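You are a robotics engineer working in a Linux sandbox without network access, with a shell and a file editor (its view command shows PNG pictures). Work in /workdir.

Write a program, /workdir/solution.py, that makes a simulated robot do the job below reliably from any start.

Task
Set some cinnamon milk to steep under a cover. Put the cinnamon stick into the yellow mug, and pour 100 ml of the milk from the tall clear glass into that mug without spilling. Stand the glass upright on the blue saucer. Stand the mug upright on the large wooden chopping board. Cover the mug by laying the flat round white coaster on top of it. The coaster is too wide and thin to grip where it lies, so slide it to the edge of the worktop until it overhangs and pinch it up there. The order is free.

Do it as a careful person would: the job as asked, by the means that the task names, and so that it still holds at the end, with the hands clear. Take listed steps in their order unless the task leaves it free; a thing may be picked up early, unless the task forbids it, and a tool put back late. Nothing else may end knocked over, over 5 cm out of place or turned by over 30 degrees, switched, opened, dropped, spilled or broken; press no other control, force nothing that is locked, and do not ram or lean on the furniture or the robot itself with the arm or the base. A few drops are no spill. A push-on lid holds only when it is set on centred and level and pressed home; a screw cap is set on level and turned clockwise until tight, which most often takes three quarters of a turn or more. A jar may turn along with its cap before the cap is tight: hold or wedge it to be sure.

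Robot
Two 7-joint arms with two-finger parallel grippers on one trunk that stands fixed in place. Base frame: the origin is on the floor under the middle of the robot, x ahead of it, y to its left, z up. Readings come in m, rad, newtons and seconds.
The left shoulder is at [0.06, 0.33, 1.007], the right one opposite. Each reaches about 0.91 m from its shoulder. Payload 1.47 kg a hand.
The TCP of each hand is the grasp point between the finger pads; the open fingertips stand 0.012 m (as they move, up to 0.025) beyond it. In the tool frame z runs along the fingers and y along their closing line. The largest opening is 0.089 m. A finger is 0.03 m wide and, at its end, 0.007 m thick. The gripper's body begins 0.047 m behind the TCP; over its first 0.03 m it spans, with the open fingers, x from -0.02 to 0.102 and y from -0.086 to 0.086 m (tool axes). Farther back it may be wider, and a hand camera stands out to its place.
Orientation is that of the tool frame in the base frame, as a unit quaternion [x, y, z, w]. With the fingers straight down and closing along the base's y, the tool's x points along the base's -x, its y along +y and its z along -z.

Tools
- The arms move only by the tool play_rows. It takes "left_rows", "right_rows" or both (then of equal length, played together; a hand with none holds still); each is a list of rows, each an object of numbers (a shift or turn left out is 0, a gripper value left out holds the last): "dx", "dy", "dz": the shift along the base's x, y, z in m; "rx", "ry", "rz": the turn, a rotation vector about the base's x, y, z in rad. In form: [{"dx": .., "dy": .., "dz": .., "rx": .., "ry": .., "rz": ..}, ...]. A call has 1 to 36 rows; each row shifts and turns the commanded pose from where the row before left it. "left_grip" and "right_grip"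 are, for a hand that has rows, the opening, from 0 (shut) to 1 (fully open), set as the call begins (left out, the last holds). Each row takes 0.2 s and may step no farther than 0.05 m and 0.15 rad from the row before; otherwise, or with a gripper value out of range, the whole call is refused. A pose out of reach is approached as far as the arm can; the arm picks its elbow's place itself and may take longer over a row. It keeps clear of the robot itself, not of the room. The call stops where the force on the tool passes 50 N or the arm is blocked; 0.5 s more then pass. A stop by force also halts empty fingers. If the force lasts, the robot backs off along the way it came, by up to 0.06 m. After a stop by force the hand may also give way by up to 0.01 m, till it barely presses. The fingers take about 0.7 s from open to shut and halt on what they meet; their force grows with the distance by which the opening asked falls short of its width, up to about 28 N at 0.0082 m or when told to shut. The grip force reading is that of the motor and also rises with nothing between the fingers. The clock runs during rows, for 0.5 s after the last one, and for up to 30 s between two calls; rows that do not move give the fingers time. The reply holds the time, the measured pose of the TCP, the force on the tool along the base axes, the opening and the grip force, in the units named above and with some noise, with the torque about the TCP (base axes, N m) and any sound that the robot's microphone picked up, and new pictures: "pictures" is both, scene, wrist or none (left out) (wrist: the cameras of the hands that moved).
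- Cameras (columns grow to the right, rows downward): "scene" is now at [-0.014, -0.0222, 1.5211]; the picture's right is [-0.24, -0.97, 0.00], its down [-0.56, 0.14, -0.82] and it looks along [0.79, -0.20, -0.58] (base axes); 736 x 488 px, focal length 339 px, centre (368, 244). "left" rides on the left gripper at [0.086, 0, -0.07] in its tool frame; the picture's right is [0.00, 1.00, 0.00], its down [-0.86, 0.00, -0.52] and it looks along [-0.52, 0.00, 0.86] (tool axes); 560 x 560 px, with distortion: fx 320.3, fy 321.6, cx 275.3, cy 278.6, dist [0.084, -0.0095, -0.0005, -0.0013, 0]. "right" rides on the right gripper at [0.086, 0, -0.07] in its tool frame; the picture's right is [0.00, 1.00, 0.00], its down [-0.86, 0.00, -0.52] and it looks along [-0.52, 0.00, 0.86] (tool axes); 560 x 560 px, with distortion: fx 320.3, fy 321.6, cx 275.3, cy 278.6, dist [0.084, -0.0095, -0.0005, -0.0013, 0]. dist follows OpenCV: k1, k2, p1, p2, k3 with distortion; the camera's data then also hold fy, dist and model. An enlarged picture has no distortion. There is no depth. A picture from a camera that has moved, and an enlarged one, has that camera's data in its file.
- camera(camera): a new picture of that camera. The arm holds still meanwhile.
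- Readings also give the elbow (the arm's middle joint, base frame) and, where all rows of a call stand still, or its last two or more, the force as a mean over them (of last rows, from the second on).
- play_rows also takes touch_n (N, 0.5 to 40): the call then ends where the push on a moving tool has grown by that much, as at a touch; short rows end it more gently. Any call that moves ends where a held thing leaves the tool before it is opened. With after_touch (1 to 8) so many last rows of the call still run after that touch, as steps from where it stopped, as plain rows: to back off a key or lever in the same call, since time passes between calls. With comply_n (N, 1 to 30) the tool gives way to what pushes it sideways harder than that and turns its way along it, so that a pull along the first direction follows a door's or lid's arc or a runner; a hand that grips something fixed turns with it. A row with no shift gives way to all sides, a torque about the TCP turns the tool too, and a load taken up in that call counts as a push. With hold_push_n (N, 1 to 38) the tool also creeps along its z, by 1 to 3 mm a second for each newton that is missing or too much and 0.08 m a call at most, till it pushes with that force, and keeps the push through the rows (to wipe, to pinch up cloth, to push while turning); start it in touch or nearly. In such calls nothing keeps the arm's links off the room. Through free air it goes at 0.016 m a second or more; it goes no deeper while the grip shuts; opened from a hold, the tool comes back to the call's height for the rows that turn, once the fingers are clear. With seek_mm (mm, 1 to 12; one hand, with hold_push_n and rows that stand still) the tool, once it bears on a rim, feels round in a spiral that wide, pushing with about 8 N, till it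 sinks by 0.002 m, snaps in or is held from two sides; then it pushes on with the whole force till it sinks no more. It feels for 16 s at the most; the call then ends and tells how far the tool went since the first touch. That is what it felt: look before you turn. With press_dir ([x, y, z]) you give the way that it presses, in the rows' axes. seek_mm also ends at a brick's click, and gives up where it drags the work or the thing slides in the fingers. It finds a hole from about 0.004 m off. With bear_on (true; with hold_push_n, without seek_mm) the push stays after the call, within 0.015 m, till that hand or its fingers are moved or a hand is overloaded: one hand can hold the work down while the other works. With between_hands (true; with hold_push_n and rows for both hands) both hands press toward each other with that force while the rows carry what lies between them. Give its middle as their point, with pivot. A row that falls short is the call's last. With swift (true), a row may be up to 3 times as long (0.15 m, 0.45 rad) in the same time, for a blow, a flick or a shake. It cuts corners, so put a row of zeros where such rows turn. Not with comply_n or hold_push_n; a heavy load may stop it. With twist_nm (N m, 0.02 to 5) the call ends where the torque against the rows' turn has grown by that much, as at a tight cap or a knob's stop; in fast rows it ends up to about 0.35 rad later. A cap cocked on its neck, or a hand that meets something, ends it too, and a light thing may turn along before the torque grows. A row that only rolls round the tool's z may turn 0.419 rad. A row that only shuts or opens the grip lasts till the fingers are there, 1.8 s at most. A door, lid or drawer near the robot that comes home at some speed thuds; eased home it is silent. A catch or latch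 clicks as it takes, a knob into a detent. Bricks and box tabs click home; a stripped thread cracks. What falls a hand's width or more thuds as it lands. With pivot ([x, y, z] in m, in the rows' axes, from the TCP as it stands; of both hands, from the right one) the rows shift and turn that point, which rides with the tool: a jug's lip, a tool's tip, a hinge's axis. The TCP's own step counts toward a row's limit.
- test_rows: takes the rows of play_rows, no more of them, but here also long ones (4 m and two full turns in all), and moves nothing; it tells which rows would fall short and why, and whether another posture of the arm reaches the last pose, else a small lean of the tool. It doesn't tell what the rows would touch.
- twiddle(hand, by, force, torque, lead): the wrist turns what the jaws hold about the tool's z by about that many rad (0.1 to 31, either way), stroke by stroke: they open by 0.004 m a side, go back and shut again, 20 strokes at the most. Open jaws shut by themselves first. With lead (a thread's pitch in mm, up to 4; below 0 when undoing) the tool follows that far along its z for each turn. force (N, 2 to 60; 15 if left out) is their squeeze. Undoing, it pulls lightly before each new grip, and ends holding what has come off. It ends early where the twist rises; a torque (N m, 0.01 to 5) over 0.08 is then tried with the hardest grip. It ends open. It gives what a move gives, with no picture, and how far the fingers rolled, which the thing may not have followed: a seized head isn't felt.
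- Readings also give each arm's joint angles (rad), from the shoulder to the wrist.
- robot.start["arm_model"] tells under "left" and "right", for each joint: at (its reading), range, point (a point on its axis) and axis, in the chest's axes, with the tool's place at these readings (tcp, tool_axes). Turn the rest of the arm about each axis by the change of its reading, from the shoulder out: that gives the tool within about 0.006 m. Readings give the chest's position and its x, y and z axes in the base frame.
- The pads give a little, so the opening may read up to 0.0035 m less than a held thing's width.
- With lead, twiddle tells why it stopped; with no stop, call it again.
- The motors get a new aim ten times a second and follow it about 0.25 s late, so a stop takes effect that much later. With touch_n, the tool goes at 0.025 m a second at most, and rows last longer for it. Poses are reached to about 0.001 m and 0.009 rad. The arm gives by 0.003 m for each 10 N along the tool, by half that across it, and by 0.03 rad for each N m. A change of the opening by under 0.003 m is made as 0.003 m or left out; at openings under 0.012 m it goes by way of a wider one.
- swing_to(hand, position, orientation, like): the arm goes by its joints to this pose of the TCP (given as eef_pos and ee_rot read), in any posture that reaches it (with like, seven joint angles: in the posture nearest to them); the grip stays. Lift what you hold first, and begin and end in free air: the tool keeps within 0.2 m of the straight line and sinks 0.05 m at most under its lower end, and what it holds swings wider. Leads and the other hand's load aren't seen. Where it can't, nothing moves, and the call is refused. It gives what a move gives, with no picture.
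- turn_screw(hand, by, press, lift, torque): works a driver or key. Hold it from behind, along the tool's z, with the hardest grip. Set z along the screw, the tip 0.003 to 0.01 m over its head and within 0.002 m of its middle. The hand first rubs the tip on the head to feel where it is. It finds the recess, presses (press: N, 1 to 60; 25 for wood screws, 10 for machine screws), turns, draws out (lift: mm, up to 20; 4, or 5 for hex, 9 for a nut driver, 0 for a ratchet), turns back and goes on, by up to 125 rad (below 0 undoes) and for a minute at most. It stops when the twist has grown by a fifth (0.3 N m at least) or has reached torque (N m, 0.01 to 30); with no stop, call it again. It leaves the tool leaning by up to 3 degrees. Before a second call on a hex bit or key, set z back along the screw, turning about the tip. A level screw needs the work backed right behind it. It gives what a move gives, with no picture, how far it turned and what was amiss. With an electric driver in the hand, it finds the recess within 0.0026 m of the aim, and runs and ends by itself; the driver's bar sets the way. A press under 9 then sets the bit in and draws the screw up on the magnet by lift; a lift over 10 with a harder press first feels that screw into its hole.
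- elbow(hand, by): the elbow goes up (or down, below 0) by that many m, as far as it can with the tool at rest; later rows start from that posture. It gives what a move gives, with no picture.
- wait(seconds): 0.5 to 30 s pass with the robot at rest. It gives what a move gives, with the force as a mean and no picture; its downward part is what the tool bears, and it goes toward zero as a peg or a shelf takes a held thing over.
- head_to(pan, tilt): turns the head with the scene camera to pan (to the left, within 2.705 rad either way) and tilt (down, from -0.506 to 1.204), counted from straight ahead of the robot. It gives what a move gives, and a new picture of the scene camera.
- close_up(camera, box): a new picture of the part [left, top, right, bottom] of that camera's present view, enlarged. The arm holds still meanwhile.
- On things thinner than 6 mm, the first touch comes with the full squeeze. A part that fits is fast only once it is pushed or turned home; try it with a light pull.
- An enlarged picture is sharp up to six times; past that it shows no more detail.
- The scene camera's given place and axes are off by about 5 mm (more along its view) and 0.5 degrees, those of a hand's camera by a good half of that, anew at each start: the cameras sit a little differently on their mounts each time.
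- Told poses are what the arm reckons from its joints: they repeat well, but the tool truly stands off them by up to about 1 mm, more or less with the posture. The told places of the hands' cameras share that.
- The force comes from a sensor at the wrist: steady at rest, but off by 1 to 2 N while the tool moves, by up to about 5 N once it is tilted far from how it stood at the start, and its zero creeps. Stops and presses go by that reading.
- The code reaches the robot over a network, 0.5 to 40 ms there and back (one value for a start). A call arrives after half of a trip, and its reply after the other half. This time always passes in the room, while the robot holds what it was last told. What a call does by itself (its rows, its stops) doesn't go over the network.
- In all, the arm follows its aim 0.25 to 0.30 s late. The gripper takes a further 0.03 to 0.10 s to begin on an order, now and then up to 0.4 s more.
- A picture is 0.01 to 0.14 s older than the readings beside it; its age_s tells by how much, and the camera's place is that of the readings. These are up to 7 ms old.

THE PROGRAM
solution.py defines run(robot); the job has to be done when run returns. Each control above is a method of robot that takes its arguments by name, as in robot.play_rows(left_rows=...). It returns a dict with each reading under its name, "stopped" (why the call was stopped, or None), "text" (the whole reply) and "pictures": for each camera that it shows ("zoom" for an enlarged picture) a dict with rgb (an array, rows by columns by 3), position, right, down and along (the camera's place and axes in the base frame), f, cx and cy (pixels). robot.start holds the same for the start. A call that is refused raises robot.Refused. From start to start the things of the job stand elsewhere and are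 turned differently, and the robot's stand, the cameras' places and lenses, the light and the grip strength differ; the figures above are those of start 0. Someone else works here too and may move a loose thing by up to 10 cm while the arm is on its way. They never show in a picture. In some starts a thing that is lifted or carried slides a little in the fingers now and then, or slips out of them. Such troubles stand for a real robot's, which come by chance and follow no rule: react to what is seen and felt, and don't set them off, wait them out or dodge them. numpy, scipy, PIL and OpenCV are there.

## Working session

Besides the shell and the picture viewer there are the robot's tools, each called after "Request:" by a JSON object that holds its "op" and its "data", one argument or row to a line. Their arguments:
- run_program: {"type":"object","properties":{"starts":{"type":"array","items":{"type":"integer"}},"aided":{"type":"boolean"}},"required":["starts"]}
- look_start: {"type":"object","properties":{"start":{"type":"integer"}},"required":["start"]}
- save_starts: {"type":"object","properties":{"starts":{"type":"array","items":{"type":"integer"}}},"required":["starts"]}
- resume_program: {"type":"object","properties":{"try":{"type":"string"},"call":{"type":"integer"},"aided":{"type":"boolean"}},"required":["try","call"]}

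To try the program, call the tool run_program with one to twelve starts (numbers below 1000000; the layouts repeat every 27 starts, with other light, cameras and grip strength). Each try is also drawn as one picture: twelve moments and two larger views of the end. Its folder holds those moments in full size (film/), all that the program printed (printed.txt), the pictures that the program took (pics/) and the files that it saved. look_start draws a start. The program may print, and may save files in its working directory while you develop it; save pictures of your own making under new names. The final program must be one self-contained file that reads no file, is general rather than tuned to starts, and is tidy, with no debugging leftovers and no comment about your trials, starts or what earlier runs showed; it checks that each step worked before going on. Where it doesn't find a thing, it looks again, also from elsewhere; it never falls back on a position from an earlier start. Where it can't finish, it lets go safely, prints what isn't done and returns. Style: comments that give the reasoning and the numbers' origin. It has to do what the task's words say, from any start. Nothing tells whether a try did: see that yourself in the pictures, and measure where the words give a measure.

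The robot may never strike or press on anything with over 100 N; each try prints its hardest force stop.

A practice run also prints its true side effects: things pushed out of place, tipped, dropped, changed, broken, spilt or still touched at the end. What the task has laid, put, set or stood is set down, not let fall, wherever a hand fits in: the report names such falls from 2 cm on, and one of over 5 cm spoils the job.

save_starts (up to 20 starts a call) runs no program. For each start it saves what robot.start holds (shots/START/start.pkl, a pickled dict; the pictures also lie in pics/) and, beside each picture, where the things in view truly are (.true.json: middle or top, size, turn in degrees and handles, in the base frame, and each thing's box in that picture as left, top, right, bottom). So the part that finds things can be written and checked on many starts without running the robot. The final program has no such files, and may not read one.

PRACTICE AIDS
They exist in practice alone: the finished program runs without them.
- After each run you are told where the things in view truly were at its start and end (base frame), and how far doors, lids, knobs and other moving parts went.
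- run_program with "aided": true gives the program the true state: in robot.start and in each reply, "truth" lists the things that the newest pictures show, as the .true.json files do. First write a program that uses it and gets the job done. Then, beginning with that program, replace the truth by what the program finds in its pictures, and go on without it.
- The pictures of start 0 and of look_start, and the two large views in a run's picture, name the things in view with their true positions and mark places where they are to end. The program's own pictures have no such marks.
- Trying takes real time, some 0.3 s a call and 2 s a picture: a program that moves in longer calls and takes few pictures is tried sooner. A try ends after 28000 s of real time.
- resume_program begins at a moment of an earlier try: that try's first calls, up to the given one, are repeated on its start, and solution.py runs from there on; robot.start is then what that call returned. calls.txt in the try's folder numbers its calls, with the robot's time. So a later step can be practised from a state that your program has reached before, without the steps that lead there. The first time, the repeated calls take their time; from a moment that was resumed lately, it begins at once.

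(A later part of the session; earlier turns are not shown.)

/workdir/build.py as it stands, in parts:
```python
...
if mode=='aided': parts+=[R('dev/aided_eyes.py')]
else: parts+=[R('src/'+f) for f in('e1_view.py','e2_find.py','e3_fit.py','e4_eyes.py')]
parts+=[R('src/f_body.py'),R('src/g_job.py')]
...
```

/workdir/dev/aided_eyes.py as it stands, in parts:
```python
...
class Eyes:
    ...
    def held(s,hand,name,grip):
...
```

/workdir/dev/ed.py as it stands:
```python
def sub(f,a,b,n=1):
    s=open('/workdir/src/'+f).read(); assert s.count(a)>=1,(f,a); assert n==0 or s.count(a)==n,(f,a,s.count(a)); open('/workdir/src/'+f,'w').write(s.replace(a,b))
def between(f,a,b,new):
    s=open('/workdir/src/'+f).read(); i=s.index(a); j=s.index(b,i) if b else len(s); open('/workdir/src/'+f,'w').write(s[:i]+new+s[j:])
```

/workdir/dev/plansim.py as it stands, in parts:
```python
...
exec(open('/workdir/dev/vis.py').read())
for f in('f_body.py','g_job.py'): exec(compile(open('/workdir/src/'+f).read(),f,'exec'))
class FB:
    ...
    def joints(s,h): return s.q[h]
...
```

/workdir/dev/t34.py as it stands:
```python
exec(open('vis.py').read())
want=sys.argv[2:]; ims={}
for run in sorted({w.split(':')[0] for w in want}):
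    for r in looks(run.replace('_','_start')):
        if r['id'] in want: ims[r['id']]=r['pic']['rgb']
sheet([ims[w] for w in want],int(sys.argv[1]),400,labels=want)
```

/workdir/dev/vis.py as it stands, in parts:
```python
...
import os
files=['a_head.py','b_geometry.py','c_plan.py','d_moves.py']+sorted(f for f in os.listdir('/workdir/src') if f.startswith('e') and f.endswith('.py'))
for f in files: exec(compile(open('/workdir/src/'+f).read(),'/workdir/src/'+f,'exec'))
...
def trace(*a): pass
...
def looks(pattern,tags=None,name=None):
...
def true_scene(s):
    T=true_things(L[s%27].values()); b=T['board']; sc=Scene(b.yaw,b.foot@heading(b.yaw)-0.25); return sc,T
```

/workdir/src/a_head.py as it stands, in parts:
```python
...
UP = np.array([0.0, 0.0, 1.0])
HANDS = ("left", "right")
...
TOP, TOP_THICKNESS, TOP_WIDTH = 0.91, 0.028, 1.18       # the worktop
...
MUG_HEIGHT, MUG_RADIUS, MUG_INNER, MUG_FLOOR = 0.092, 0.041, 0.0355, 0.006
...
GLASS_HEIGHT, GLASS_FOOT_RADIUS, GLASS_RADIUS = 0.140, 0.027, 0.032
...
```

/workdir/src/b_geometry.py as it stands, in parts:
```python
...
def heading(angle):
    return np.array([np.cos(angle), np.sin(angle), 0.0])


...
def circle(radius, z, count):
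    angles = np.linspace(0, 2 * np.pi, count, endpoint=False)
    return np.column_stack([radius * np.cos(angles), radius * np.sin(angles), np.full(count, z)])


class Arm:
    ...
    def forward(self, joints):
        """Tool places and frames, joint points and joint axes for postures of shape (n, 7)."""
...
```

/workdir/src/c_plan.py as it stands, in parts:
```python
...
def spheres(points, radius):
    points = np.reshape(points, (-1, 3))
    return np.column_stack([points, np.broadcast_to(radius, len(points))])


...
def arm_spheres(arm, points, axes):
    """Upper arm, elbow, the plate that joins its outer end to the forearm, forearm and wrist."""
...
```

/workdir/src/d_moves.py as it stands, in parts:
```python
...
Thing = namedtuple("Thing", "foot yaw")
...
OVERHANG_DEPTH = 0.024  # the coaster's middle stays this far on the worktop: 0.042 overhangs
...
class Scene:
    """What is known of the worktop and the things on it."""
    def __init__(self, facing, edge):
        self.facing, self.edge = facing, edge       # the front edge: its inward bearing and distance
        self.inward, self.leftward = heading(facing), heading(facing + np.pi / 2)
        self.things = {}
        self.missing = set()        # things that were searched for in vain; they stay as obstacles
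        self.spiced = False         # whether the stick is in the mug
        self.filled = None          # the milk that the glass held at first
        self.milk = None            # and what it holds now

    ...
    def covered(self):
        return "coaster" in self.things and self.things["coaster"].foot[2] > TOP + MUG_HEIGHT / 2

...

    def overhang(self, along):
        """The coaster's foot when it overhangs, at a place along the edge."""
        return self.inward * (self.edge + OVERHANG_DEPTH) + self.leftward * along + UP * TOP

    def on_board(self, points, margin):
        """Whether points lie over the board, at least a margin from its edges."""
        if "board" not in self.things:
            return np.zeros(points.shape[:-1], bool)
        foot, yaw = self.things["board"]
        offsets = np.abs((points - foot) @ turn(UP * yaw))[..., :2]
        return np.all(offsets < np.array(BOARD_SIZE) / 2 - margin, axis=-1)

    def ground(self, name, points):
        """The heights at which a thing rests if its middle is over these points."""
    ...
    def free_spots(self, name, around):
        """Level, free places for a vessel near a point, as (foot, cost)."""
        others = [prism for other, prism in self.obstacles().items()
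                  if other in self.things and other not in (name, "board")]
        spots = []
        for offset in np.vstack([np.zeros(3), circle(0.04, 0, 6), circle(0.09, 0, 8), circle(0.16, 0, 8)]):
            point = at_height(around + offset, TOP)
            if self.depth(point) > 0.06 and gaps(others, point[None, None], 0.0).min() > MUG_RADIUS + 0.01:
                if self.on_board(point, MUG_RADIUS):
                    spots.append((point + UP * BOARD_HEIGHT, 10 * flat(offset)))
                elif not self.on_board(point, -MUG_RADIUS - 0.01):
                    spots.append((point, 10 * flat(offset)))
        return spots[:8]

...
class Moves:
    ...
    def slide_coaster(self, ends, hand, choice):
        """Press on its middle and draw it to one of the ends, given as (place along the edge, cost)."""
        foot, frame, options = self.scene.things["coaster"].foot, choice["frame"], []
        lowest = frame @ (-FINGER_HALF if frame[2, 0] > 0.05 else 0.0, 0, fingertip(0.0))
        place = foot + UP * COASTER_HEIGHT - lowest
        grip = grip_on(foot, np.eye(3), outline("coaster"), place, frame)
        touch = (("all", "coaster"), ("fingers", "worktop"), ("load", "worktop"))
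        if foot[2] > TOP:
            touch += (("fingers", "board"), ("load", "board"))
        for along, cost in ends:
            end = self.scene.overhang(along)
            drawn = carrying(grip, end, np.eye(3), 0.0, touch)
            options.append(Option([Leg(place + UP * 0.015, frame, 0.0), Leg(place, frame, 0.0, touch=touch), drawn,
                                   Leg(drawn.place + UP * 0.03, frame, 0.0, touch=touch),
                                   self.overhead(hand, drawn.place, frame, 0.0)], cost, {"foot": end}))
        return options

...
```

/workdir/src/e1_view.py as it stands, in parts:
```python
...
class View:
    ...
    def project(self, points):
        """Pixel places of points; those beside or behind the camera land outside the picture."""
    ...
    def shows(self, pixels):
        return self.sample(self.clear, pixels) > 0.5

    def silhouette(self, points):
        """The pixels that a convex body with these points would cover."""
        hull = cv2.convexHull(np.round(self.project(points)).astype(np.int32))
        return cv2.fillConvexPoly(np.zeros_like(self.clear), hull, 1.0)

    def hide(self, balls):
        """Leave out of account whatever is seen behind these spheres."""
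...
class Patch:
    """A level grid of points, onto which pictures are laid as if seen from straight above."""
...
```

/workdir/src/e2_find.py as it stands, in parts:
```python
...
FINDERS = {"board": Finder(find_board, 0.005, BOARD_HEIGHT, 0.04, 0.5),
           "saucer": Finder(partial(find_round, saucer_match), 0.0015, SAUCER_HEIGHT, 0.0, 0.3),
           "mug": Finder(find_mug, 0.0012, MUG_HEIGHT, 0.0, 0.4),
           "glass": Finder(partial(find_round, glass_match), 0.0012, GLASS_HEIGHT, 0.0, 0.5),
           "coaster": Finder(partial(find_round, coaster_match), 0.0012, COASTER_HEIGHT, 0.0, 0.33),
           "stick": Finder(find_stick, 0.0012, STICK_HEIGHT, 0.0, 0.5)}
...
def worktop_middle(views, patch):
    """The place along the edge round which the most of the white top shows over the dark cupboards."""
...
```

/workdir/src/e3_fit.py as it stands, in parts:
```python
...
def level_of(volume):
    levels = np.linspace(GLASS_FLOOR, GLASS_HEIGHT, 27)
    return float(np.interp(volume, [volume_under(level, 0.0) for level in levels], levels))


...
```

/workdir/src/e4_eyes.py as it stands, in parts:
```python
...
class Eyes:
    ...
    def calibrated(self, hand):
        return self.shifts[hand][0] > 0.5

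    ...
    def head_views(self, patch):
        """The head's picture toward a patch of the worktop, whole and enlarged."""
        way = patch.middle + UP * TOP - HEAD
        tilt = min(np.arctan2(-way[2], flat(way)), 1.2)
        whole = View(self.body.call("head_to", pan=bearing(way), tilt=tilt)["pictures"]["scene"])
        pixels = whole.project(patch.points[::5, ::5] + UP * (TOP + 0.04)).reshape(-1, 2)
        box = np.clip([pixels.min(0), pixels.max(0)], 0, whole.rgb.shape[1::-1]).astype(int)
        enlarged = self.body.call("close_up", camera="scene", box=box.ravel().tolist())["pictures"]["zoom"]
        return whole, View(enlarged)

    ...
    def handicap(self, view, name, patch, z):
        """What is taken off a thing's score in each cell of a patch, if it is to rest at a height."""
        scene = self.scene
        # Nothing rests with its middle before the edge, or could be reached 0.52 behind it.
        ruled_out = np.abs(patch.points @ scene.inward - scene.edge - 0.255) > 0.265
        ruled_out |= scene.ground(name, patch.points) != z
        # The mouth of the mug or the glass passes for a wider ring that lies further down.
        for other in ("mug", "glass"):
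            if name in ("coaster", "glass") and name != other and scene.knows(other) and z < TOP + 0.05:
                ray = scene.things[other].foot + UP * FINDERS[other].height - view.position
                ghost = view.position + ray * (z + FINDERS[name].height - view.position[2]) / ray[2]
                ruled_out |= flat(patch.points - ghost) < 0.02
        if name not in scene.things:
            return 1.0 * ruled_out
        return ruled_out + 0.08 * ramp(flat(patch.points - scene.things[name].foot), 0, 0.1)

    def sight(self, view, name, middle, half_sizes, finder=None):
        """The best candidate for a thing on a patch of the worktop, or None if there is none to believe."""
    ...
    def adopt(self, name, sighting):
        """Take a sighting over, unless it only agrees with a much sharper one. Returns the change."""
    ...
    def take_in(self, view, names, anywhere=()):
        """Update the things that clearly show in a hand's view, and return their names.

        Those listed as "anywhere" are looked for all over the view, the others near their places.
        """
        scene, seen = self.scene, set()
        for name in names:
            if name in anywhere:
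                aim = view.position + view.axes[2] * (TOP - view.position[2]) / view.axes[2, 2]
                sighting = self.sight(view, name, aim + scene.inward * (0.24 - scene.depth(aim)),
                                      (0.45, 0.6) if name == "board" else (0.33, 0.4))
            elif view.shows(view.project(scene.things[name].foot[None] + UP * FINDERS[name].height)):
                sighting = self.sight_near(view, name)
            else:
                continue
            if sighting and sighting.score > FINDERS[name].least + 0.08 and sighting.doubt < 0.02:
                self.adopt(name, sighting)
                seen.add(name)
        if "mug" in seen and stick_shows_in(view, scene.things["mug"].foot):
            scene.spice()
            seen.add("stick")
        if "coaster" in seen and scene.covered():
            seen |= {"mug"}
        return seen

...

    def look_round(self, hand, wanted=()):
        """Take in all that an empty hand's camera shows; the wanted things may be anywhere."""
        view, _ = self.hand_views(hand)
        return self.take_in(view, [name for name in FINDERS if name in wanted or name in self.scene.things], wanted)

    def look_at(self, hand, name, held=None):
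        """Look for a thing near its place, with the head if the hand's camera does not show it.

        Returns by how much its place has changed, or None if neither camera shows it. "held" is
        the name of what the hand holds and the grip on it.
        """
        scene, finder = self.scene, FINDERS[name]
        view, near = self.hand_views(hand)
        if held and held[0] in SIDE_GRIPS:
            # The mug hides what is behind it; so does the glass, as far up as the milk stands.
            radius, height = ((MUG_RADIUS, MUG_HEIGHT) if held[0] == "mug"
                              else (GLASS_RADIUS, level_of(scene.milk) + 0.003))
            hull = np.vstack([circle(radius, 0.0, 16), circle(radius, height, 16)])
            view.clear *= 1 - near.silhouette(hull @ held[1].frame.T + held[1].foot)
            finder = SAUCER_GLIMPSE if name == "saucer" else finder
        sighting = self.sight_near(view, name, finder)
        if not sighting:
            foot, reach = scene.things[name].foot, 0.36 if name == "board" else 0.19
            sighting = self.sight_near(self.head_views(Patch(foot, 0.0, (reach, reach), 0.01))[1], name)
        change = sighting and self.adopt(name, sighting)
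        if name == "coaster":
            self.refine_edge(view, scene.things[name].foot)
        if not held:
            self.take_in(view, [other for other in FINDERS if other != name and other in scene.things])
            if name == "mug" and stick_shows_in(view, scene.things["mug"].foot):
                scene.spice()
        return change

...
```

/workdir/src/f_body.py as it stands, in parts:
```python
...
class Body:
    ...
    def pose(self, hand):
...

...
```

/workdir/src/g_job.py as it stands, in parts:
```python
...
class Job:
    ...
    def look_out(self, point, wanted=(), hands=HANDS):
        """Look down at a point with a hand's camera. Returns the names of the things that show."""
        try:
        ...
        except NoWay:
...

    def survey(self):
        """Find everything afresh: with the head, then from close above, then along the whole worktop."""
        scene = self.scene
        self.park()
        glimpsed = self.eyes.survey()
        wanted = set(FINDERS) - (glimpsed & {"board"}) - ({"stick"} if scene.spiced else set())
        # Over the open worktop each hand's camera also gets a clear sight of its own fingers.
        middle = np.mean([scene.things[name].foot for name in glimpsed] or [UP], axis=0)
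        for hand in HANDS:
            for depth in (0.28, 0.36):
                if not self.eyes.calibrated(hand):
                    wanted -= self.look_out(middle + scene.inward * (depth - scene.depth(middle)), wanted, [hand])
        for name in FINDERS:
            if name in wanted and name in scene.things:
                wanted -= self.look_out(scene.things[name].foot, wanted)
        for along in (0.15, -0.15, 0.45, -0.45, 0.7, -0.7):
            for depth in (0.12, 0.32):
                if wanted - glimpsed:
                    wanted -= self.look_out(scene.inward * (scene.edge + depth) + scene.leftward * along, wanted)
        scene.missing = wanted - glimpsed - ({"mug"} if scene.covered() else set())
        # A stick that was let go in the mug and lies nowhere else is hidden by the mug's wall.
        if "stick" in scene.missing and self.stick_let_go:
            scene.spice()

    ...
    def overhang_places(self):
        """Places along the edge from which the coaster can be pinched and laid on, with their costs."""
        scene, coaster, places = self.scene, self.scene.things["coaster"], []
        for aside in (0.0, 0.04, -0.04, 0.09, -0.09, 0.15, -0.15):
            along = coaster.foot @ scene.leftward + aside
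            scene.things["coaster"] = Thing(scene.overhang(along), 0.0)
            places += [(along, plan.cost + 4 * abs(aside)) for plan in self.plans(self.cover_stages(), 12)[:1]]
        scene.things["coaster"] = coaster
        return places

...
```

```bash
cd /workdir; for n in saucer mug glass coaster stick; do echo == $n; cat runs/02[57]_start{0,1,2,3,4,7,8,9,10}/trace.txt 2>/dev/null | grep "sight $n" | awk '{b=int($3*10); if ($3<0) b=-1; c[b]++} END{for(i=-1;i<=10;i++) printf "%d:%d ", i, c[i]; print ""}'; done; grep -v "^  sight\|^shift" runs/027_start10/trace.txt | cut -c1-170 | sed -n 1,140p
```

```text
== saucer
-1:15 0:8 1:4 2:31 3:23 4:1 5:9 6:20 7:55 8:18 9:38 10:0 
== mug
-1:20 0:11 1:9 2:34 3:35 4:7 5:5 6:18 7:31 8:70 9:43 10:0 
== glass
-1:0 0:0 1:3 2:47 3:25 4:9 5:13 6:54 7:47 8:21 9:0 10:0 
== coaster
-1:0 0:3 1:45 2:43 3:16 4:19 5:29 6:32 7:30 8:9 9:3 10:0 
== stick
-1:0 0:92 1:6 2:8 3:4 4:1 5:1 6:0 7:2 8:24 9:50 10:0 
edge 45.0 0.4672 0.3987
PIC 1 scene survey/survey t=11.1
PIC 2 zoom survey/survey t=11.1
PIC 3 scene survey/survey t=12.4
PIC 4 zoom survey/survey t=12.4
PIC 5 scene survey/survey t=13.8
PIC 6 zoom survey/survey t=13.8
PIC 7 scene survey/survey t=15.2
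PIC 8 zoom survey/survey t=15.2
begin left 0.1088 [-0.435  -0.7371  0.3046  2.4887  0.5255  0.4365 -0.3839] 1
PIC 9 left survey/look_out/look_round/hand_views t=25.1
begin left 0.0855 [ 0.0778 -0.274  -0.5326  2.0287  0.7802  0.7973 -1.2511] 1
PIC 10 left survey/look_out/look_round/hand_views t=31.0
begin right 0.0477 [ 0.3627  0.5411  0.6907  1.2819 -0.627   0.4983  0.3526] 1
PIC 11 right survey/look_out/look_round/hand_views t=40.9
begin right 0.0853 [-0.0111  0.8569  1.5523  1.4732 -0.4842  0.7172 -0.4614] 1
PIC 12 right survey/look_out/look_round/hand_views t=45.8
STEP mug_to_board 45.8
begin left 2.4712 [ 0.236  -0.0598  0.0161  1.9883 -1.441   0.7245  1.7225] 1
PIC 13 left advance/mug_to_board/pick_vessel/reach/look_round/hand_views t=58.0
PIC 14 left advance/mug_to_board/pick_vessel/reach/find/look_at/hand_views t=62.2
grip mug 0.0784 24.4
PIC 15 left advance/mug_to_board/pick_vessel/regard/seat/hand_views t=70.4
  seat mug 1.0 [ 0.0032  0.     -0.0017] -0.66
PIC 16 left advance/mug_to_board/pick_vessel/secure/regard/seat/hand_views t=71.7
  seat mug 1.0 [-0.0047 -0.0002 -0.0208] -0.8816
TROUBLE the mug has slid in the fingers 71.7
PIC 17 left clear_hands/put_down/regard/seat/hand_views t=71.7
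  seat mug 1.0 [ 0.0001  0.     -0.    ] 0.0331
convey mug False 76.0 [0.3, 0.3, -2.7] 25.9
PIC 18 left clear_hands/put_down/convey/regard/seat/hand_views t=76.0
  seat mug 1.0 [ 0.0003 -0.      0.    ] 0.1724
stood mug [-0.0006  0.0001 -0.0016] [0.5, 0.4, -1.9]
PIC 19 left clear_hands/put_down/stand/find/look_at/hand_views t=85.7
PIC 20 scene survey/survey t=94.6
PIC 21 zoom survey/survey t=94.6
PIC 22 scene survey/survey t=96.0
PIC 23 zoom survey/survey t=96.0
PIC 24 scene survey/survey t=97.4
PIC 25 zoom survey/survey t=97.4
PIC 26 scene survey/survey t=98.7
PIC 27 zoom survey/survey t=98.7
begin right 0.0908 [ 0.2593  0.3981  0.9247  1.4766  0.4506  0.709  -0.9966] 1
PIC 28 right survey/look_out/look_round/hand_views t=108.1
begin right 0.0622 [ 0.0515  0.6868  0.7995  1.0527  0.1695  0.7965 -0.8189] 1
PIC 29 right survey/look_out/look_round/hand_views t=114.0
STEP mug_to_board 114.0
begin left 2.5768 [-0.2439  0.2873  0.951   1.6641 -1.4317  1.6338  1.8683] 1
PIC 30 left advance/mug_to_board/pick_vessel/reach/look_round/hand_views t=124.8
PIC 31 left advance/mug_to_board/pick_vessel/reach/find/look_at/hand_views t=128.8
grip mug 0.0784 25.0
PIC 32 left advance/mug_to_board/pick_vessel/regard/seat/hand_views t=137.3
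  seat mug 1.0 [ 0.0026  0.0001 -0.0025] -0.5343
PIC 33 left advance/mug_to_board/pick_vessel/secure/regard/seat/hand_views t=138.5
  seat mug 1.0 [-0.0002  0.0001  0.    ] -0.0935
convey mug False 150.6 [0.1, 0.3, -3.0] 24.8
PIC 34 left advance/mug_to_board/deliver/convey/secure/regard/seat/hand_views t=150.6
  seat mug 0.9992 [ 0.0002 -0.0001 -0.0001] 0.1339
PIC 35 left advance/mug_to_board/deliver/moved/look_at/hand_views t=150.6
stood mug [ 0.0005 -0.0002 -0.0016] [0.3, -0.3, -1.7]
PIC 36 left advance/mug_to_board/deliver/stand/find/look_at/hand_views t=159.9
STEP stick_to_mug 162.2
begin left 1.4249 [ 0.2474 -0.0314  0.0324  1.6299 -0.6222  1.7814  1.8962] 1
PIC 37 left advance/stick_to_mug/reach/look_round/hand_views t=166.4
PIC 38 left advance/stick_to_mug/reach/find/look_at/hand_views t=169.3
stick touch [ 0.0002 -0.0002 -0.0009] [0.0, 0.2, 0.4]
grip stick 0.0115 26.8
PIC 39 left advance/stick_to_mug/moved/look_at/hand_views t=185.4
stick in False [ 0.0003 -0.0003 -0.0003] [0.0, 0.0, 0.3]
PIC 40 left advance/stick_to_mug/look_round/hand_views t=195.4
STEP mug_to_board 197.7
begin right 2.5552 [ 0.2641  0.4008  0.5031  1.549  -1.8519  0.8435  1.8702] 1
PIC 41 right advance/mug_to_board/pick_vessel/reach/look_round/hand_views t=209.6
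PIC 42 right advance/mug_to_board/pick_vessel/reach/find/look_at/hand_views t=212.3
grip mug 0.077 21.2
PIC 43 right advance/mug_to_board/pick_vessel/regard/seat/hand_views t=221.4
  seat mug 0.9486 [ 0.0047  0.0001 -0.0017] -0.2011
PIC 44 right advance/mug_to_board/pick_vessel/secure/regard/seat/hand_views t=222.7
  seat mug 0.9493 [ 0.0001 -0.     -0.    ] 0.0455
convey mug False 224.0 [-0.1, -0.5, -2.8] 21.6
PIC 45 right advance/mug_to_board/deliver/convey/secure/regard/seat/hand_views t=224.0
  seat mug 0.9511 [-0. -0. -0.] -0.0115
PIC 46 right advance/mug_to_board/deliver/moved/look_at/hand_views t=224.0
stood mug [ 0.0008 -0.0004 -0.001 ] [0.4, -0.5, -1.6]
PIC 47 right advance/mug_to_board/deliver/stand/find/look_at/hand_views t=233.2
STEP pour_milk 235.5
begin left 2.5712 [-1.0496 -0.3393  0.1271  2.2575  1.4543  0.8333 -1.7333] 1
PIC 48 left advance/pour_milk/pick_vessel/reach/look_round/hand_views t=250.2
PIC 49 left advance/pour_milk/pick_vessel/reach/find/look_at/hand_views t=254.3
PIC 50 left advance/pour_milk/pick_vessel/gauge/gauge/hand_views t=254.3
gauge 169.4771 0.5043
grip glass 0.0592 26.8
PIC 51 left advance/pour_milk/pick_vessel/regard/seat/hand_views t=263.0
  seat glass 0.5464 [ 0.0048  0.     -0.0007] 0.0
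PIC 52 left advance/pour_milk/pick_vessel/secure/regard/seat/hand_views t=264.3
  seat glass 0.55 [-0. -0.  0.] 0.0
convey glass False 291.4 [0.4, 0.0, -3.3] 26.9
PIC 53 left advance/pour_milk/convey/secure/regard/seat/hand_views t=291.4
  seat glass 0.5594 [0. 0. 0.] 0.0
PIC 54 left advance/pour_milk/moved/look_at/hand_views t=291.4
PIC 55 left advance/pour_milk/pour/regard/seat/hand_views t=296.8
  seat glass 0.6667 [-0.0001 -0.     -0.0002] 0.0
PIC 56 left advance/pour_milk/pour/moved/look_at/hand_views t=296.8
TROUBLE the mug is no longer under the glass's lip 302.7
PIC 57 left clear_hands/put_down/regard/seat/hand_views t=302.7
  seat glass 0.5981 [0.0001 0.     0.0002] 0.0
convey glass False 305.5 [0.1, 0.0, -3.7] 27.1
PIC 58 left clear_hands/put_down/convey/regard/seat/hand_views t=305.5
  seat glass 0.5136 [-0.0004 -0.     -0.0002] 0.0
stood glass [-0.0001  0.0003 -0.0003] [0.6, 0.0, -1.5]
PIC 59 scene survey/survey t=324.0
PIC 60 zoom survey/survey t=324.0
PIC 61 scene survey/survey t=325.4
PIC 62 zoom survey/survey t=325.4
PIC 63 scene survey/survey t=326.9
PIC 64 zoom survey/survey t=326.9
PIC 65 scene survey/survey t=328.2
PIC 66 zoom survey/survey t=328.2
begin right 0.0911 [ 0.2559  0.3992  0.9241  1.4753  0.4493  0.709  -0.9957] 1
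PIC 67 right survey/look_out/look_round/hand_views t=337.3
begin right 0.0667 [-0.2466  0.3963  0.5916  1.3709  0.5809  0.7666 -1.051 ] 1
PIC 68 right survey/look_out/look_round/hand_views t=341.6
STEP pour_milk 341.6
begin left 2.8887 [ 0.9261  0.4895 -1.075   1.5595  1.5207  0.6149 -1.2886] 1
PIC 69 left advance/pour_milk/pick_vessel/reach/look_round/hand_views t=355.3
PIC 70 left advance/pour_milk/pick_vessel/reach/find/look_at/hand_views t=359.1
PIC 71 left advance/pour_milk/pick_vessel/gauge/gauge/hand_views t=359.1
gauge 168.0923 0.594
grip glass 0.0577 24.7
PIC 72 left advance/pour_milk/pick_vessel/regard/seat/hand_views t=367.8
  seat glass 0.7672 [ 0.0017 -0.0002 -0.0008] 0.0
PIC 73 left advance/pour_milk/pick_vessel/secure/regard/seat/hand_views t=369.1
  seat glass 0.775 [-0.0001 -0.     -0.    ] 0.0
convey glass False 374.2 [0.1, 0.1, -3.6] 24.2
PIC 74 left advance/pour_milk/convey/secure/regard/seat/hand_views t=374.2
  seat glass 0.6676 [-0.0001 -0.      0.0002] 0.0
PIC 75 left advance/pour_milk/moved/look_at/hand_views t=374.2
PIC 76 left advance/pour_milk/pour/regard/seat/hand_views t=379.7
  seat glass 0.6363 [ 0.0008  0.0008 -0.0021] 0.0
PIC 77 left advance/pour_milk/pour/moved/look_at/hand_views t=379.7
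```

```bash
cd /workdir; awk '/^PIC 34 /,/^PIC 43 /' runs/027_start10/trace.txt | cut -c1-150; echo ...; awk '/^PIC 53 /,/^PIC 58 /' runs/027_start10/trace.txt | cut -c1-150;  echo ...; awk '/^PIC 75 /,/^PIC 90 /' runs/027_start10/trace.txt | cut -c1-150; cd dev; cat > t39.py <<'E'
exec(open('vis.py').read())
# true places of things at each logged picture, only when changed
for run in sys.argv[1:]:
    last={}
    for r in looks(run.replace('_','_start')):
        for n,t in r['T'].items():
            if n not in last or np.linalg.norm(t.foot-last[n])>0.004:
                print(r['id'],'t=%.0f'%r['time'],n,np.round(t.foot,3),'held' if r.get('name')==n else '', '' if n not in last else 'moved %.0f'%(1000*np.linalg.norm(t.foot-last[n]))); last[n]=t.foot
E
python t39.py 027_10
```

```text
PIC 34 left advance/mug_to_board/deliver/convey/secure/regard/seat/hand_views t=150.6
  seat mug 0.9992 [ 0.0002 -0.0001 -0.0001] 0.1339
PIC 35 left advance/mug_to_board/deliver/moved/look_at/hand_views t=150.6
  sight board 0.8514 0.0032 [0.9243 0.0894 0.    ] 0.91
stood mug [ 0.0005 -0.0002 -0.0016] [0.3, -0.3, -1.7]
PIC 36 left advance/mug_to_board/deliver/stand/find/look_at/hand_views t=159.9
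shift left [-0.0017  0.0003  0.005 ] 0.5857
  sight mug 0.8312 0.0031 [0.8177 0.0532 0.    ] 0.928
  sight board 0.8898 0.0044 [0.9204 0.0866 0.    ] 0.91
STEP stick_to_mug 162.2
begin left 1.4249 [ 0.2474 -0.0314  0.0324  1.6299 -0.6222  1.7814  1.8962] 1
PIC 37 left advance/stick_to_mug/reach/look_round/hand_views t=166.4
  sight saucer 0.9072 0.0037 [0.324  0.4623 0.    ] 0.91
  sight stick 0.314 0.0035 [0.6323 0.3777 0.    ] 0.91
PIC 38 left advance/stick_to_mug/reach/find/look_at/hand_views t=169.3
  sight stick 0.9819 0.0021 [0.6347 0.3714 0.    ] 0.91
stick touch [ 0.0002 -0.0002 -0.0009] [0.0, 0.2, 0.4]
grip stick 0.0115 26.8
PIC 39 left advance/stick_to_mug/moved/look_at/hand_views t=185.4
  sight mug 0.8822 0.0029 [0.8198 0.0538 0.    ] 0.928
stick in False [ 0.0003 -0.0003 -0.0003] [0.0, 0.0, 0.3]
PIC 40 left advance/stick_to_mug/look_round/hand_views t=195.4
  sight board 0.5817 0.0049 [0.9591 0.0403 0.    ] 0.91
  sight mug 0.8164 0.0037 [0.8195 0.0534 0.    ] 0.928
STEP mug_to_board 197.7
begin right 2.5552 [ 0.2641  0.4008  0.5031  1.549  -1.8519  0.8435  1.8702] 1
PIC 41 right advance/mug_to_board/pick_vessel/reach/look_round/hand_views t=209.6
shift right [-0.0025  0.0011  0.001 ] 0.562
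  sight board 0.7613 0.0048 [0.927  0.0931 0.    ] 0.91
  sight mug 0.8916 0.0034 [0.8197 0.0564 0.    ] 0.928
PIC 42 right advance/mug_to_board/pick_vessel/reach/find/look_at/hand_views t=212.3
shift right [-0.0025  0.0014  0.0012] 0.658
  sight mug 0.8186 0.0039 [0.8185 0.0571 0.    ] 0.928
  sight board 0.9336 0.005 [0.9305 0.0964 0.    ] 0.91
grip mug 0.077 21.2
PIC 43 right advance/mug_to_board/pick_vessel/regard/seat/hand_views t=221.4
...
PIC 53 left advance/pour_milk/convey/secure/regard/seat/hand_views t=291.4
  seat glass 0.5594 [0. 0. 0.] 0.0
PIC 54 left advance/pour_milk/moved/look_at/hand_views t=291.4
  sight mug 0.6456 0.0033 [0.8192 0.0611 0.    ] 0.928
PIC 55 left advance/pour_milk/pour/regard/seat/hand_views t=296.8
  seat glass 0.6667 [-0.0001 -0.     -0.0002] 0.0
PIC 56 left advance/pour_milk/pour/moved/look_at/hand_views t=296.8
  sight mug 0.5031 0.002 [0.8473 0.1168 0.    ] 0.928
TROUBLE the mug is no longer under the glass's lip 302.7
PIC 57 left clear_hands/put_down/regard/seat/hand_views t=302.7
  seat glass 0.5981 [0.0001 0.     0.0002] 0.0
convey glass False 305.5 [0.1, 0.0, -3.7] 27.1
PIC 58 left clear_hands/put_down/convey/regard/seat/hand_views t=305.5
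...
PIC 75 left advance/pour_milk/moved/look_at/hand_views t=374.2
  sight mug 0.6829 0.0029 [0.82   0.0607 0.    ] 0.928
PIC 76 left advance/pour_milk/pour/regard/seat/hand_views t=379.7
  seat glass 0.6363 [ 0.0008  0.0008 -0.0021] 0.0
PIC 77 left advance/pour_milk/pour/moved/look_at/hand_views t=379.7
  sight mug 0.621 0.0017 [0.8192 0.0595 0.    ] 0.928
tilt 75.0063 75.3384
tilt 76.5063 76.2019 keep 69.4771 slant -45.0
PIC 78 left advance/pour_milk/secure/regard/seat/hand_views t=401.6
  seat glass 0.901 [ 0.0018  0.0004 -0.0081] 0.0
convey glass False 429.0 [0.2, 0.0, -2.7] 23.9
PIC 79 left advance/pour_milk/deliver/convey/secure/regard/seat/hand_views t=429.0
  seat glass 0.925 [ 0. -0. -0.] 0.0
PIC 80 left advance/pour_milk/deliver/moved/look_at/hand_views t=429.0
  sight saucer 0.9389 0.0022 [0.2971 0.5071 0.    ] 0.91
convey glass False 432.4 [0.3, -0.2, -2.8] 24.4
PIC 81 left advance/pour_milk/deliver/convey/secure/regard/seat/hand_views t=432.4
  seat glass 0.95 [-0. -0.  0.] 0.0
PIC 82 left advance/pour_milk/deliver/moved/look_at/hand_views t=432.4
  sight saucer 0.8754 0.0025 [0.3209 0.4663 0.    ] 0.91
convey glass False 435.5 [0.1, -0.2, -2.9] 24.4
PIC 83 left advance/pour_milk/deliver/convey/secure/regard/seat/hand_views t=435.5
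  seat glass 0.9375 [ 0. -0.  0.] 0.0
PIC 84 left advance/pour_milk/deliver/moved/look_at/hand_views t=435.5
  sight saucer 0.8709 0.0023 [0.3236 0.4776 0.    ] 0.91
stood glass [ 0.0001 -0.0002  0.002 ] [0.2, -0.4, -2.6]
PIC 85 left advance/pour_milk/deliver/stand/find/look_at/hand_views t=444.5
shift left [-0.0018  0.0007  0.005 ] 0.3771
  sight glass 0.6425 0.0032 [0.3232 0.4651 0.    ] 0.915
  sight saucer 0.6383 0.0029 [0.322 0.462 0.   ] 0.91
  sight coaster 0.3916 0.011 [0.6118 0.1852 0.    ] 0.91
PIC 86 left advance/pour_milk/deliver/stand/gauge/gauge/hand_views t=444.5
shift left [-0.0018  0.0007  0.005 ] 0.3618
gauge 83.9285 0.7615
STEP pour_milk 446.8
begin left 3.4159 [ 0.5814 -0.2765  0.0029  2.1179 -0.9103  2.1608  2.1971] 2
PIC 87 left advance/pour_milk/pick_vessel/reach/look_round/hand_views t=460.6
shift left [-0.0014  0.0003  0.007 ] 0.5447
  sight saucer 0.727 0.0033 [0.3221 0.4615 0.    ] 0.91
  sight glass 0.8389 0.0028 [0.3227 0.4652 0.    ] 0.915
PIC 88 left advance/pour_milk/pick_vessel/reach/find/look_at/hand_views t=464.1
shift left [-0.0018  0.0001  0.006 ] 0.5398
  sight glass 0.7324 0.0032 [0.3231 0.4656 0.    ] 0.915
  sight saucer 0.6225 0.0027 [0.322  0.4624 0.    ] 0.91
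PIC 89 left advance/pour_milk/pick_vessel/gauge/gauge/hand_views t=464.1
shift left [-0.0018  0.0003  0.0056] 0.5334
gauge 84.4157 0.5402
grip glass 0.0596 26.9
PIC 90 left advance/pour_milk/pick_vessel/regard/seat/hand_views t=473.0
027_10:1 t=11 stick [0.635 0.372 0.91 ]  
027_10:1 t=11 mug [0.751 0.326 0.91 ]  
027_10:1 t=11 glass [0.559 0.665 0.91 ]  
027_10:1 t=11 saucer [0.323 0.462 0.91 ]  
027_10:1 t=11 board [0.919 0.092 0.91 ]  
027_10:1 t=11 coaster [0.614 0.185 0.91 ]  
027_10:18 t=76 mug [0.727 0.289 0.946] held moved 57
027_10:19 t=86 mug [0.726 0.289 0.91 ]  moved 36
027_10:33 t=138 mug [0.725 0.29  0.929] held moved 19
027_10:34 t=151 mug [0.823 0.052 0.947] held moved 257
027_10:36 t=160 mug [0.822 0.053 0.928]  moved 19
027_10:39 t=185 stick [0.829 0.039 1.107] held moved 433
027_10:40 t=195 stick [0.832 0.039 0.969]  moved 138
027_10:44 t=223 stick [0.834 0.043 0.989]  moved 20
027_10:44 t=223 mug [0.824 0.057 0.948] held moved 20
027_10:45 t=224 stick [0.83  0.046 0.989]  moved 5
027_10:45 t=224 mug [0.82  0.06  0.948] held moved 5
027_10:47 t=233 stick [0.832 0.045 0.969]  moved 20
027_10:47 t=233 mug [0.821 0.059 0.928]  moved 20
027_10:52 t=264 glass [0.559 0.664 0.929] held moved 19
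027_10:53 t=291 glass [0.843 0.156 0.956] held moved 583
027_10:55 t=297 glass [0.841 0.141 0.971] held moved 21
027_10:57 t=303 glass [0.873 0.208 0.955] held moved 76
027_10:58 t=306 glass [0.913 0.207 0.945] held moved 41
027_10:59 t=324 glass [0.914 0.208 0.928]  moved 17
027_10:73 t=369 glass [0.914 0.207 0.947] held moved 19
027_10:74 t=374 glass [0.842 0.153 0.957] held moved 91
027_10:76 t=380 glass [0.842 0.141 0.969] held moved 17
027_10:78 t=402 glass [0.846 0.149 0.948] held moved 23
027_10:79 t=429 glass [0.325 0.46  0.945] held moved 607
027_10:81 t=432 glass [0.297 0.507 0.944] held moved 55
027_10:83 t=436 glass [0.321 0.465 0.945] held moved 48
027_10:85 t=444 glass [0.322 0.465 0.916]  moved 29
027_10:91 t=474 glass [0.323 0.465 0.936] held moved 20
027_10:92 t=503 glass [ 0.754 -0.008  0.955] held moved 640
027_10:94 t=510 glass [ 0.759 -0.001  0.977] held moved 24
027_10:96 t=527 glass [ 0.751 -0.01   0.955] held moved 25
027_10:97 t=555 glass [0.322 0.463 0.946] held moved 639
027_10:101 t=566 glass [0.323 0.462 0.916]  moved 30
027_10:105 t=606 coaster [0.57  0.141 0.91 ]  moved 62
027_10:108 t=629 coaster [0.78  0.026 1.096] held moved 303
027_10:109 t=649 coaster [0.817 0.059 1.02 ]  moved 90
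```

```bash
cd /workdir/dev; export OMP_NUM_THREADS=1; python t34.py 3 027_10:54 027_10:56 027_10:77 027_10:80 027_10:82 027_10:84
```

```text
(no output)
```

View /workdir/v/a.png

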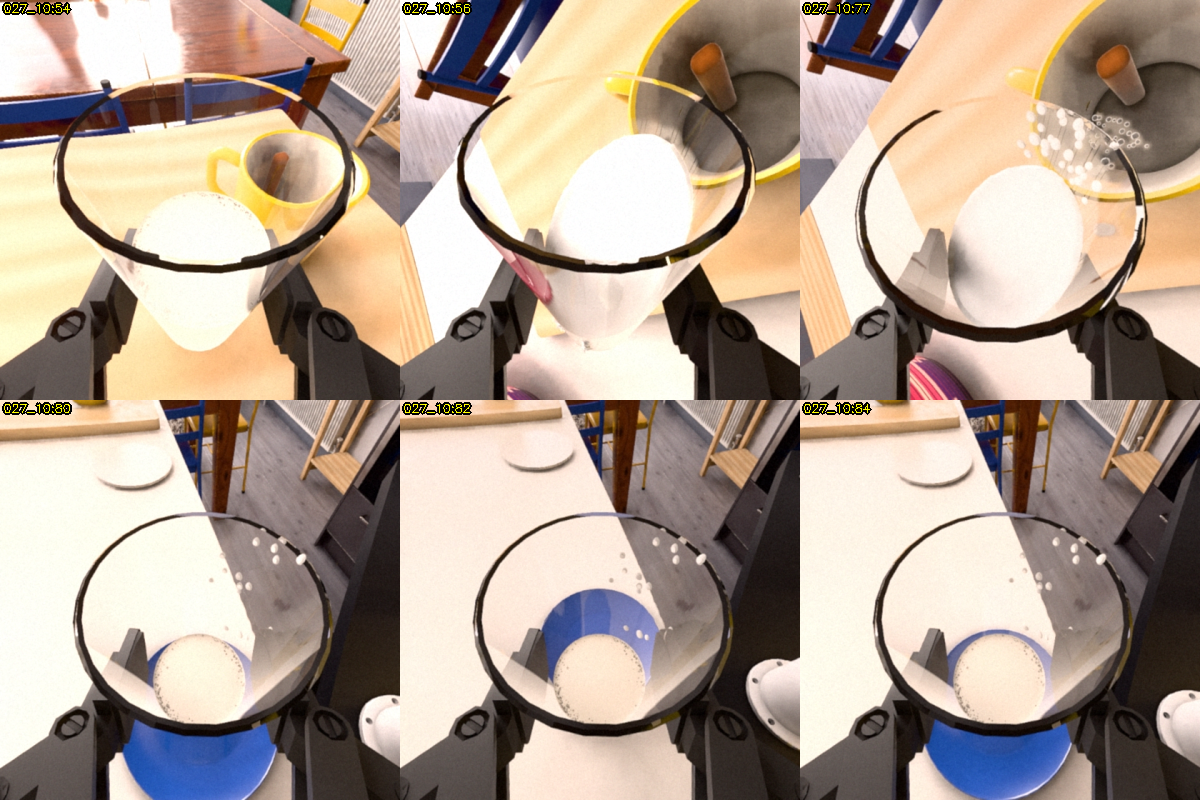

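```bash
cd /workdir/dev; cat > /tmp/e1.py <<'E'
from ed import *
f='e4_eyes.py'
sub(f,'''        pixels = whole.project(patch.points[::5, ::5] + UP * (TOP + 0.04)).reshape(-1, 2)
''','''        # In the whole picture the robot's white arms would pass for the worktop.
        for hand, arm in self.body.arms.items():
            place, _, points, axes = arm.forward(self.body.joints(hand)[None])
            centres, radii = arm_spheres(arm, points, axes)
            chain = np.vstack([points[0, :6], place])
            whole.hide(spheres(centres[0, 3:], radii[3:] + 0.01))
            whole.hide(spheres(np.linspace(chain[:-1], chain[1:], 5), 0.07))
        pixels = whole.project(patch.points[::5, ::5] + UP * (TOP + 0.04)).reshape(-1, 2)
''')
sub(f,'''        ruled_out |= scene.ground(name, patch.points) != z
''','''        ruled_out |= ~scene.within_ends(patch.points, -0.02) | (scene.ground(name, patch.points) != z)
''')
sub(f,'''            elif view.shows(view.project(scene.things[name].foot[None] + UP * FINDERS[name].height)):
                sighting''','''            elif name != "board" and view.shows(view.project(scene.things[name].foot[None] + UP * FINDERS[name].height)):
                sighting''')
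sub(f,'''        Those listed as "anywhere" are looked for all over the view, the others near their places.
''','''        Those listed as "anywhere" are looked for all over the view, the others near their places;
        but a chance view shows too little of the board to place it.
''')
between(f,'''    def survey(self):''','''    def look_round(''','''    def survey(self):
        """Look along the whole worktop with the head. Returns the scores of the things that are seen."""
        scene, scores = self.scene, {}
        tiles = [scene.spot(along, 0.22) for along in (-0.6, -0.2, 0.2, 0.6)]
        views = [self.head_views(Patch(tile, scene.facing, (0.28, 0.29), 0.01)) for tile in tiles]
        scene.middle = worktop_middle([whole for whole, _ in views],
                                      Patch(scene.spot(0.0, 0.0), scene.facing, (0.045, 1.2), 0.01))
        trace("middle", scene.middle)
        for name in FINDERS:
            sightings = [self.sight(whole, name, scene.spot(scene.middle, 0.25), (0.3, TOP_WIDTH / 2))
                         if name == "board" else self.sight(enlarged, name, tile, (0.3, 0.3))
                         for tile, (whole, enlarged) in zip(tiles, views)]
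            if any(sightings) and not (name == "stick" and scene.spiced):
                best = max(filter(None, sightings), key=lambda sighting: sighting.score)
                self.adopt(name, best)
                scores[name] = best.score
        return scores

''')
between(f,'''            # The mug hides what is behind it;''','''            view.clear *= 1 - near.silhouette(hull''','''            # The mug hides what is behind it. So does the milk, whose surface stays level as the
            # glass tips; 0.012 more allows for 30 ml that have not run out as reckoned.
            radius, height = ((MUG_RADIUS, MUG_HEIGHT) if held[0] == "mug"
                              else (GLASS_RADIUS, level_of(scene.milk) + 0.012))
            ring, up = circle(radius, 0.0, 16), (self.body.pose(hand)[1] @ held[1].frame)[2]
            hull = np.vstack([ring, ring + np.outer(np.clip(height - ring @ up / up[2], 0, GLASS_HEIGHT), UP)])
''')
f='d_moves.py'
sub(f,'''        self.things = {}
''','''        self.middle = 0.0           # where along that edge the worktop's middle is, to about 0.05
        self.things = {}
''')
between(f,'''    def overhang(self, along):''','''    def on_board(''','''    def spot(self, along, depth):
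        """The point of the worktop at a place along its edge and a depth behind it."""
        return self.leftward * along + self.inward * (self.edge + depth) + UP * TOP

    def within_ends(self, points, margin):
        return np.abs(points @ self.leftward - self.middle) < TOP_WIDTH / 2 - margin

''')
sub(f,'''                elif not self.on_board(point, -MUG_RADIUS - 0.01):''','''                elif self.within_ends(point, 0.12) and not self.on_board(point, -MUG_RADIUS - 0.01):''')
sub(f,'end = self.scene.overhang(along)','end = self.scene.spot(along, OVERHANG_DEPTH)')
f='g_job.py'
sub(f,'Thing(scene.overhang(along), 0.0)','Thing(scene.spot(along, OVERHANG_DEPTH), 0.0)')
between(f,'''        glimpsed = self.eyes.survey()''','''        # A stick that was let go''','''        scores = self.eyes.survey()
        wanted = set(FINDERS) - ({"stick"} if scene.spiced else set())
        # The head sees all of the board at once, and nothing else scores as much as 0.6 for it.
        if scores.get("board", 0.0) > 0.6:
            wanted.remove("board")
        # Over the open worktop each hand's camera also gets a clear sight of its own fingers.
        for hand in HANDS:
            for depth in (0.28, 0.36):
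                if not self.eyes.calibrated(hand):
                    wanted -= self.look_out(scene.spot(scene.middle, depth), wanted, [hand])
        for name in FINDERS:
            if name in wanted and name in scene.things:
                wanted -= self.look_out(scene.things[name].foot, wanted)
        for aside in (0.15, -0.15, 0.42, -0.42):
            for depth in (0.12, 0.32):
                if wanted:
                    wanted -= self.look_out(scene.spot(scene.middle + aside, depth), wanted)
        scene.missing = wanted - set(scores) - ({"mug"} if scene.covered() else set())
''')
sub('../dev/vis.py',"sc=Scene(b.yaw,b.foot@heading(b.yaw)-0.25); return sc,T","sc=Scene(b.yaw,b.foot@heading(b.yaw)-0.25); sc.middle=b.foot@sc.leftward+0.41; return sc,T")
E
python /tmp/e1.py 2>&1 || PYTHONPATH=. python /tmp/e1.py; grep -n "overhang(" ../src/*.py plansim.py
```

```text
Traceback (most recent call last):
  File "/tmp/e1.py", line 1, in <module>
    from ed import *
ModuleNotFoundError: No module named 'ed'
../src/d_moves.py:441:    def reach_overhang(self, hand, choice):
```

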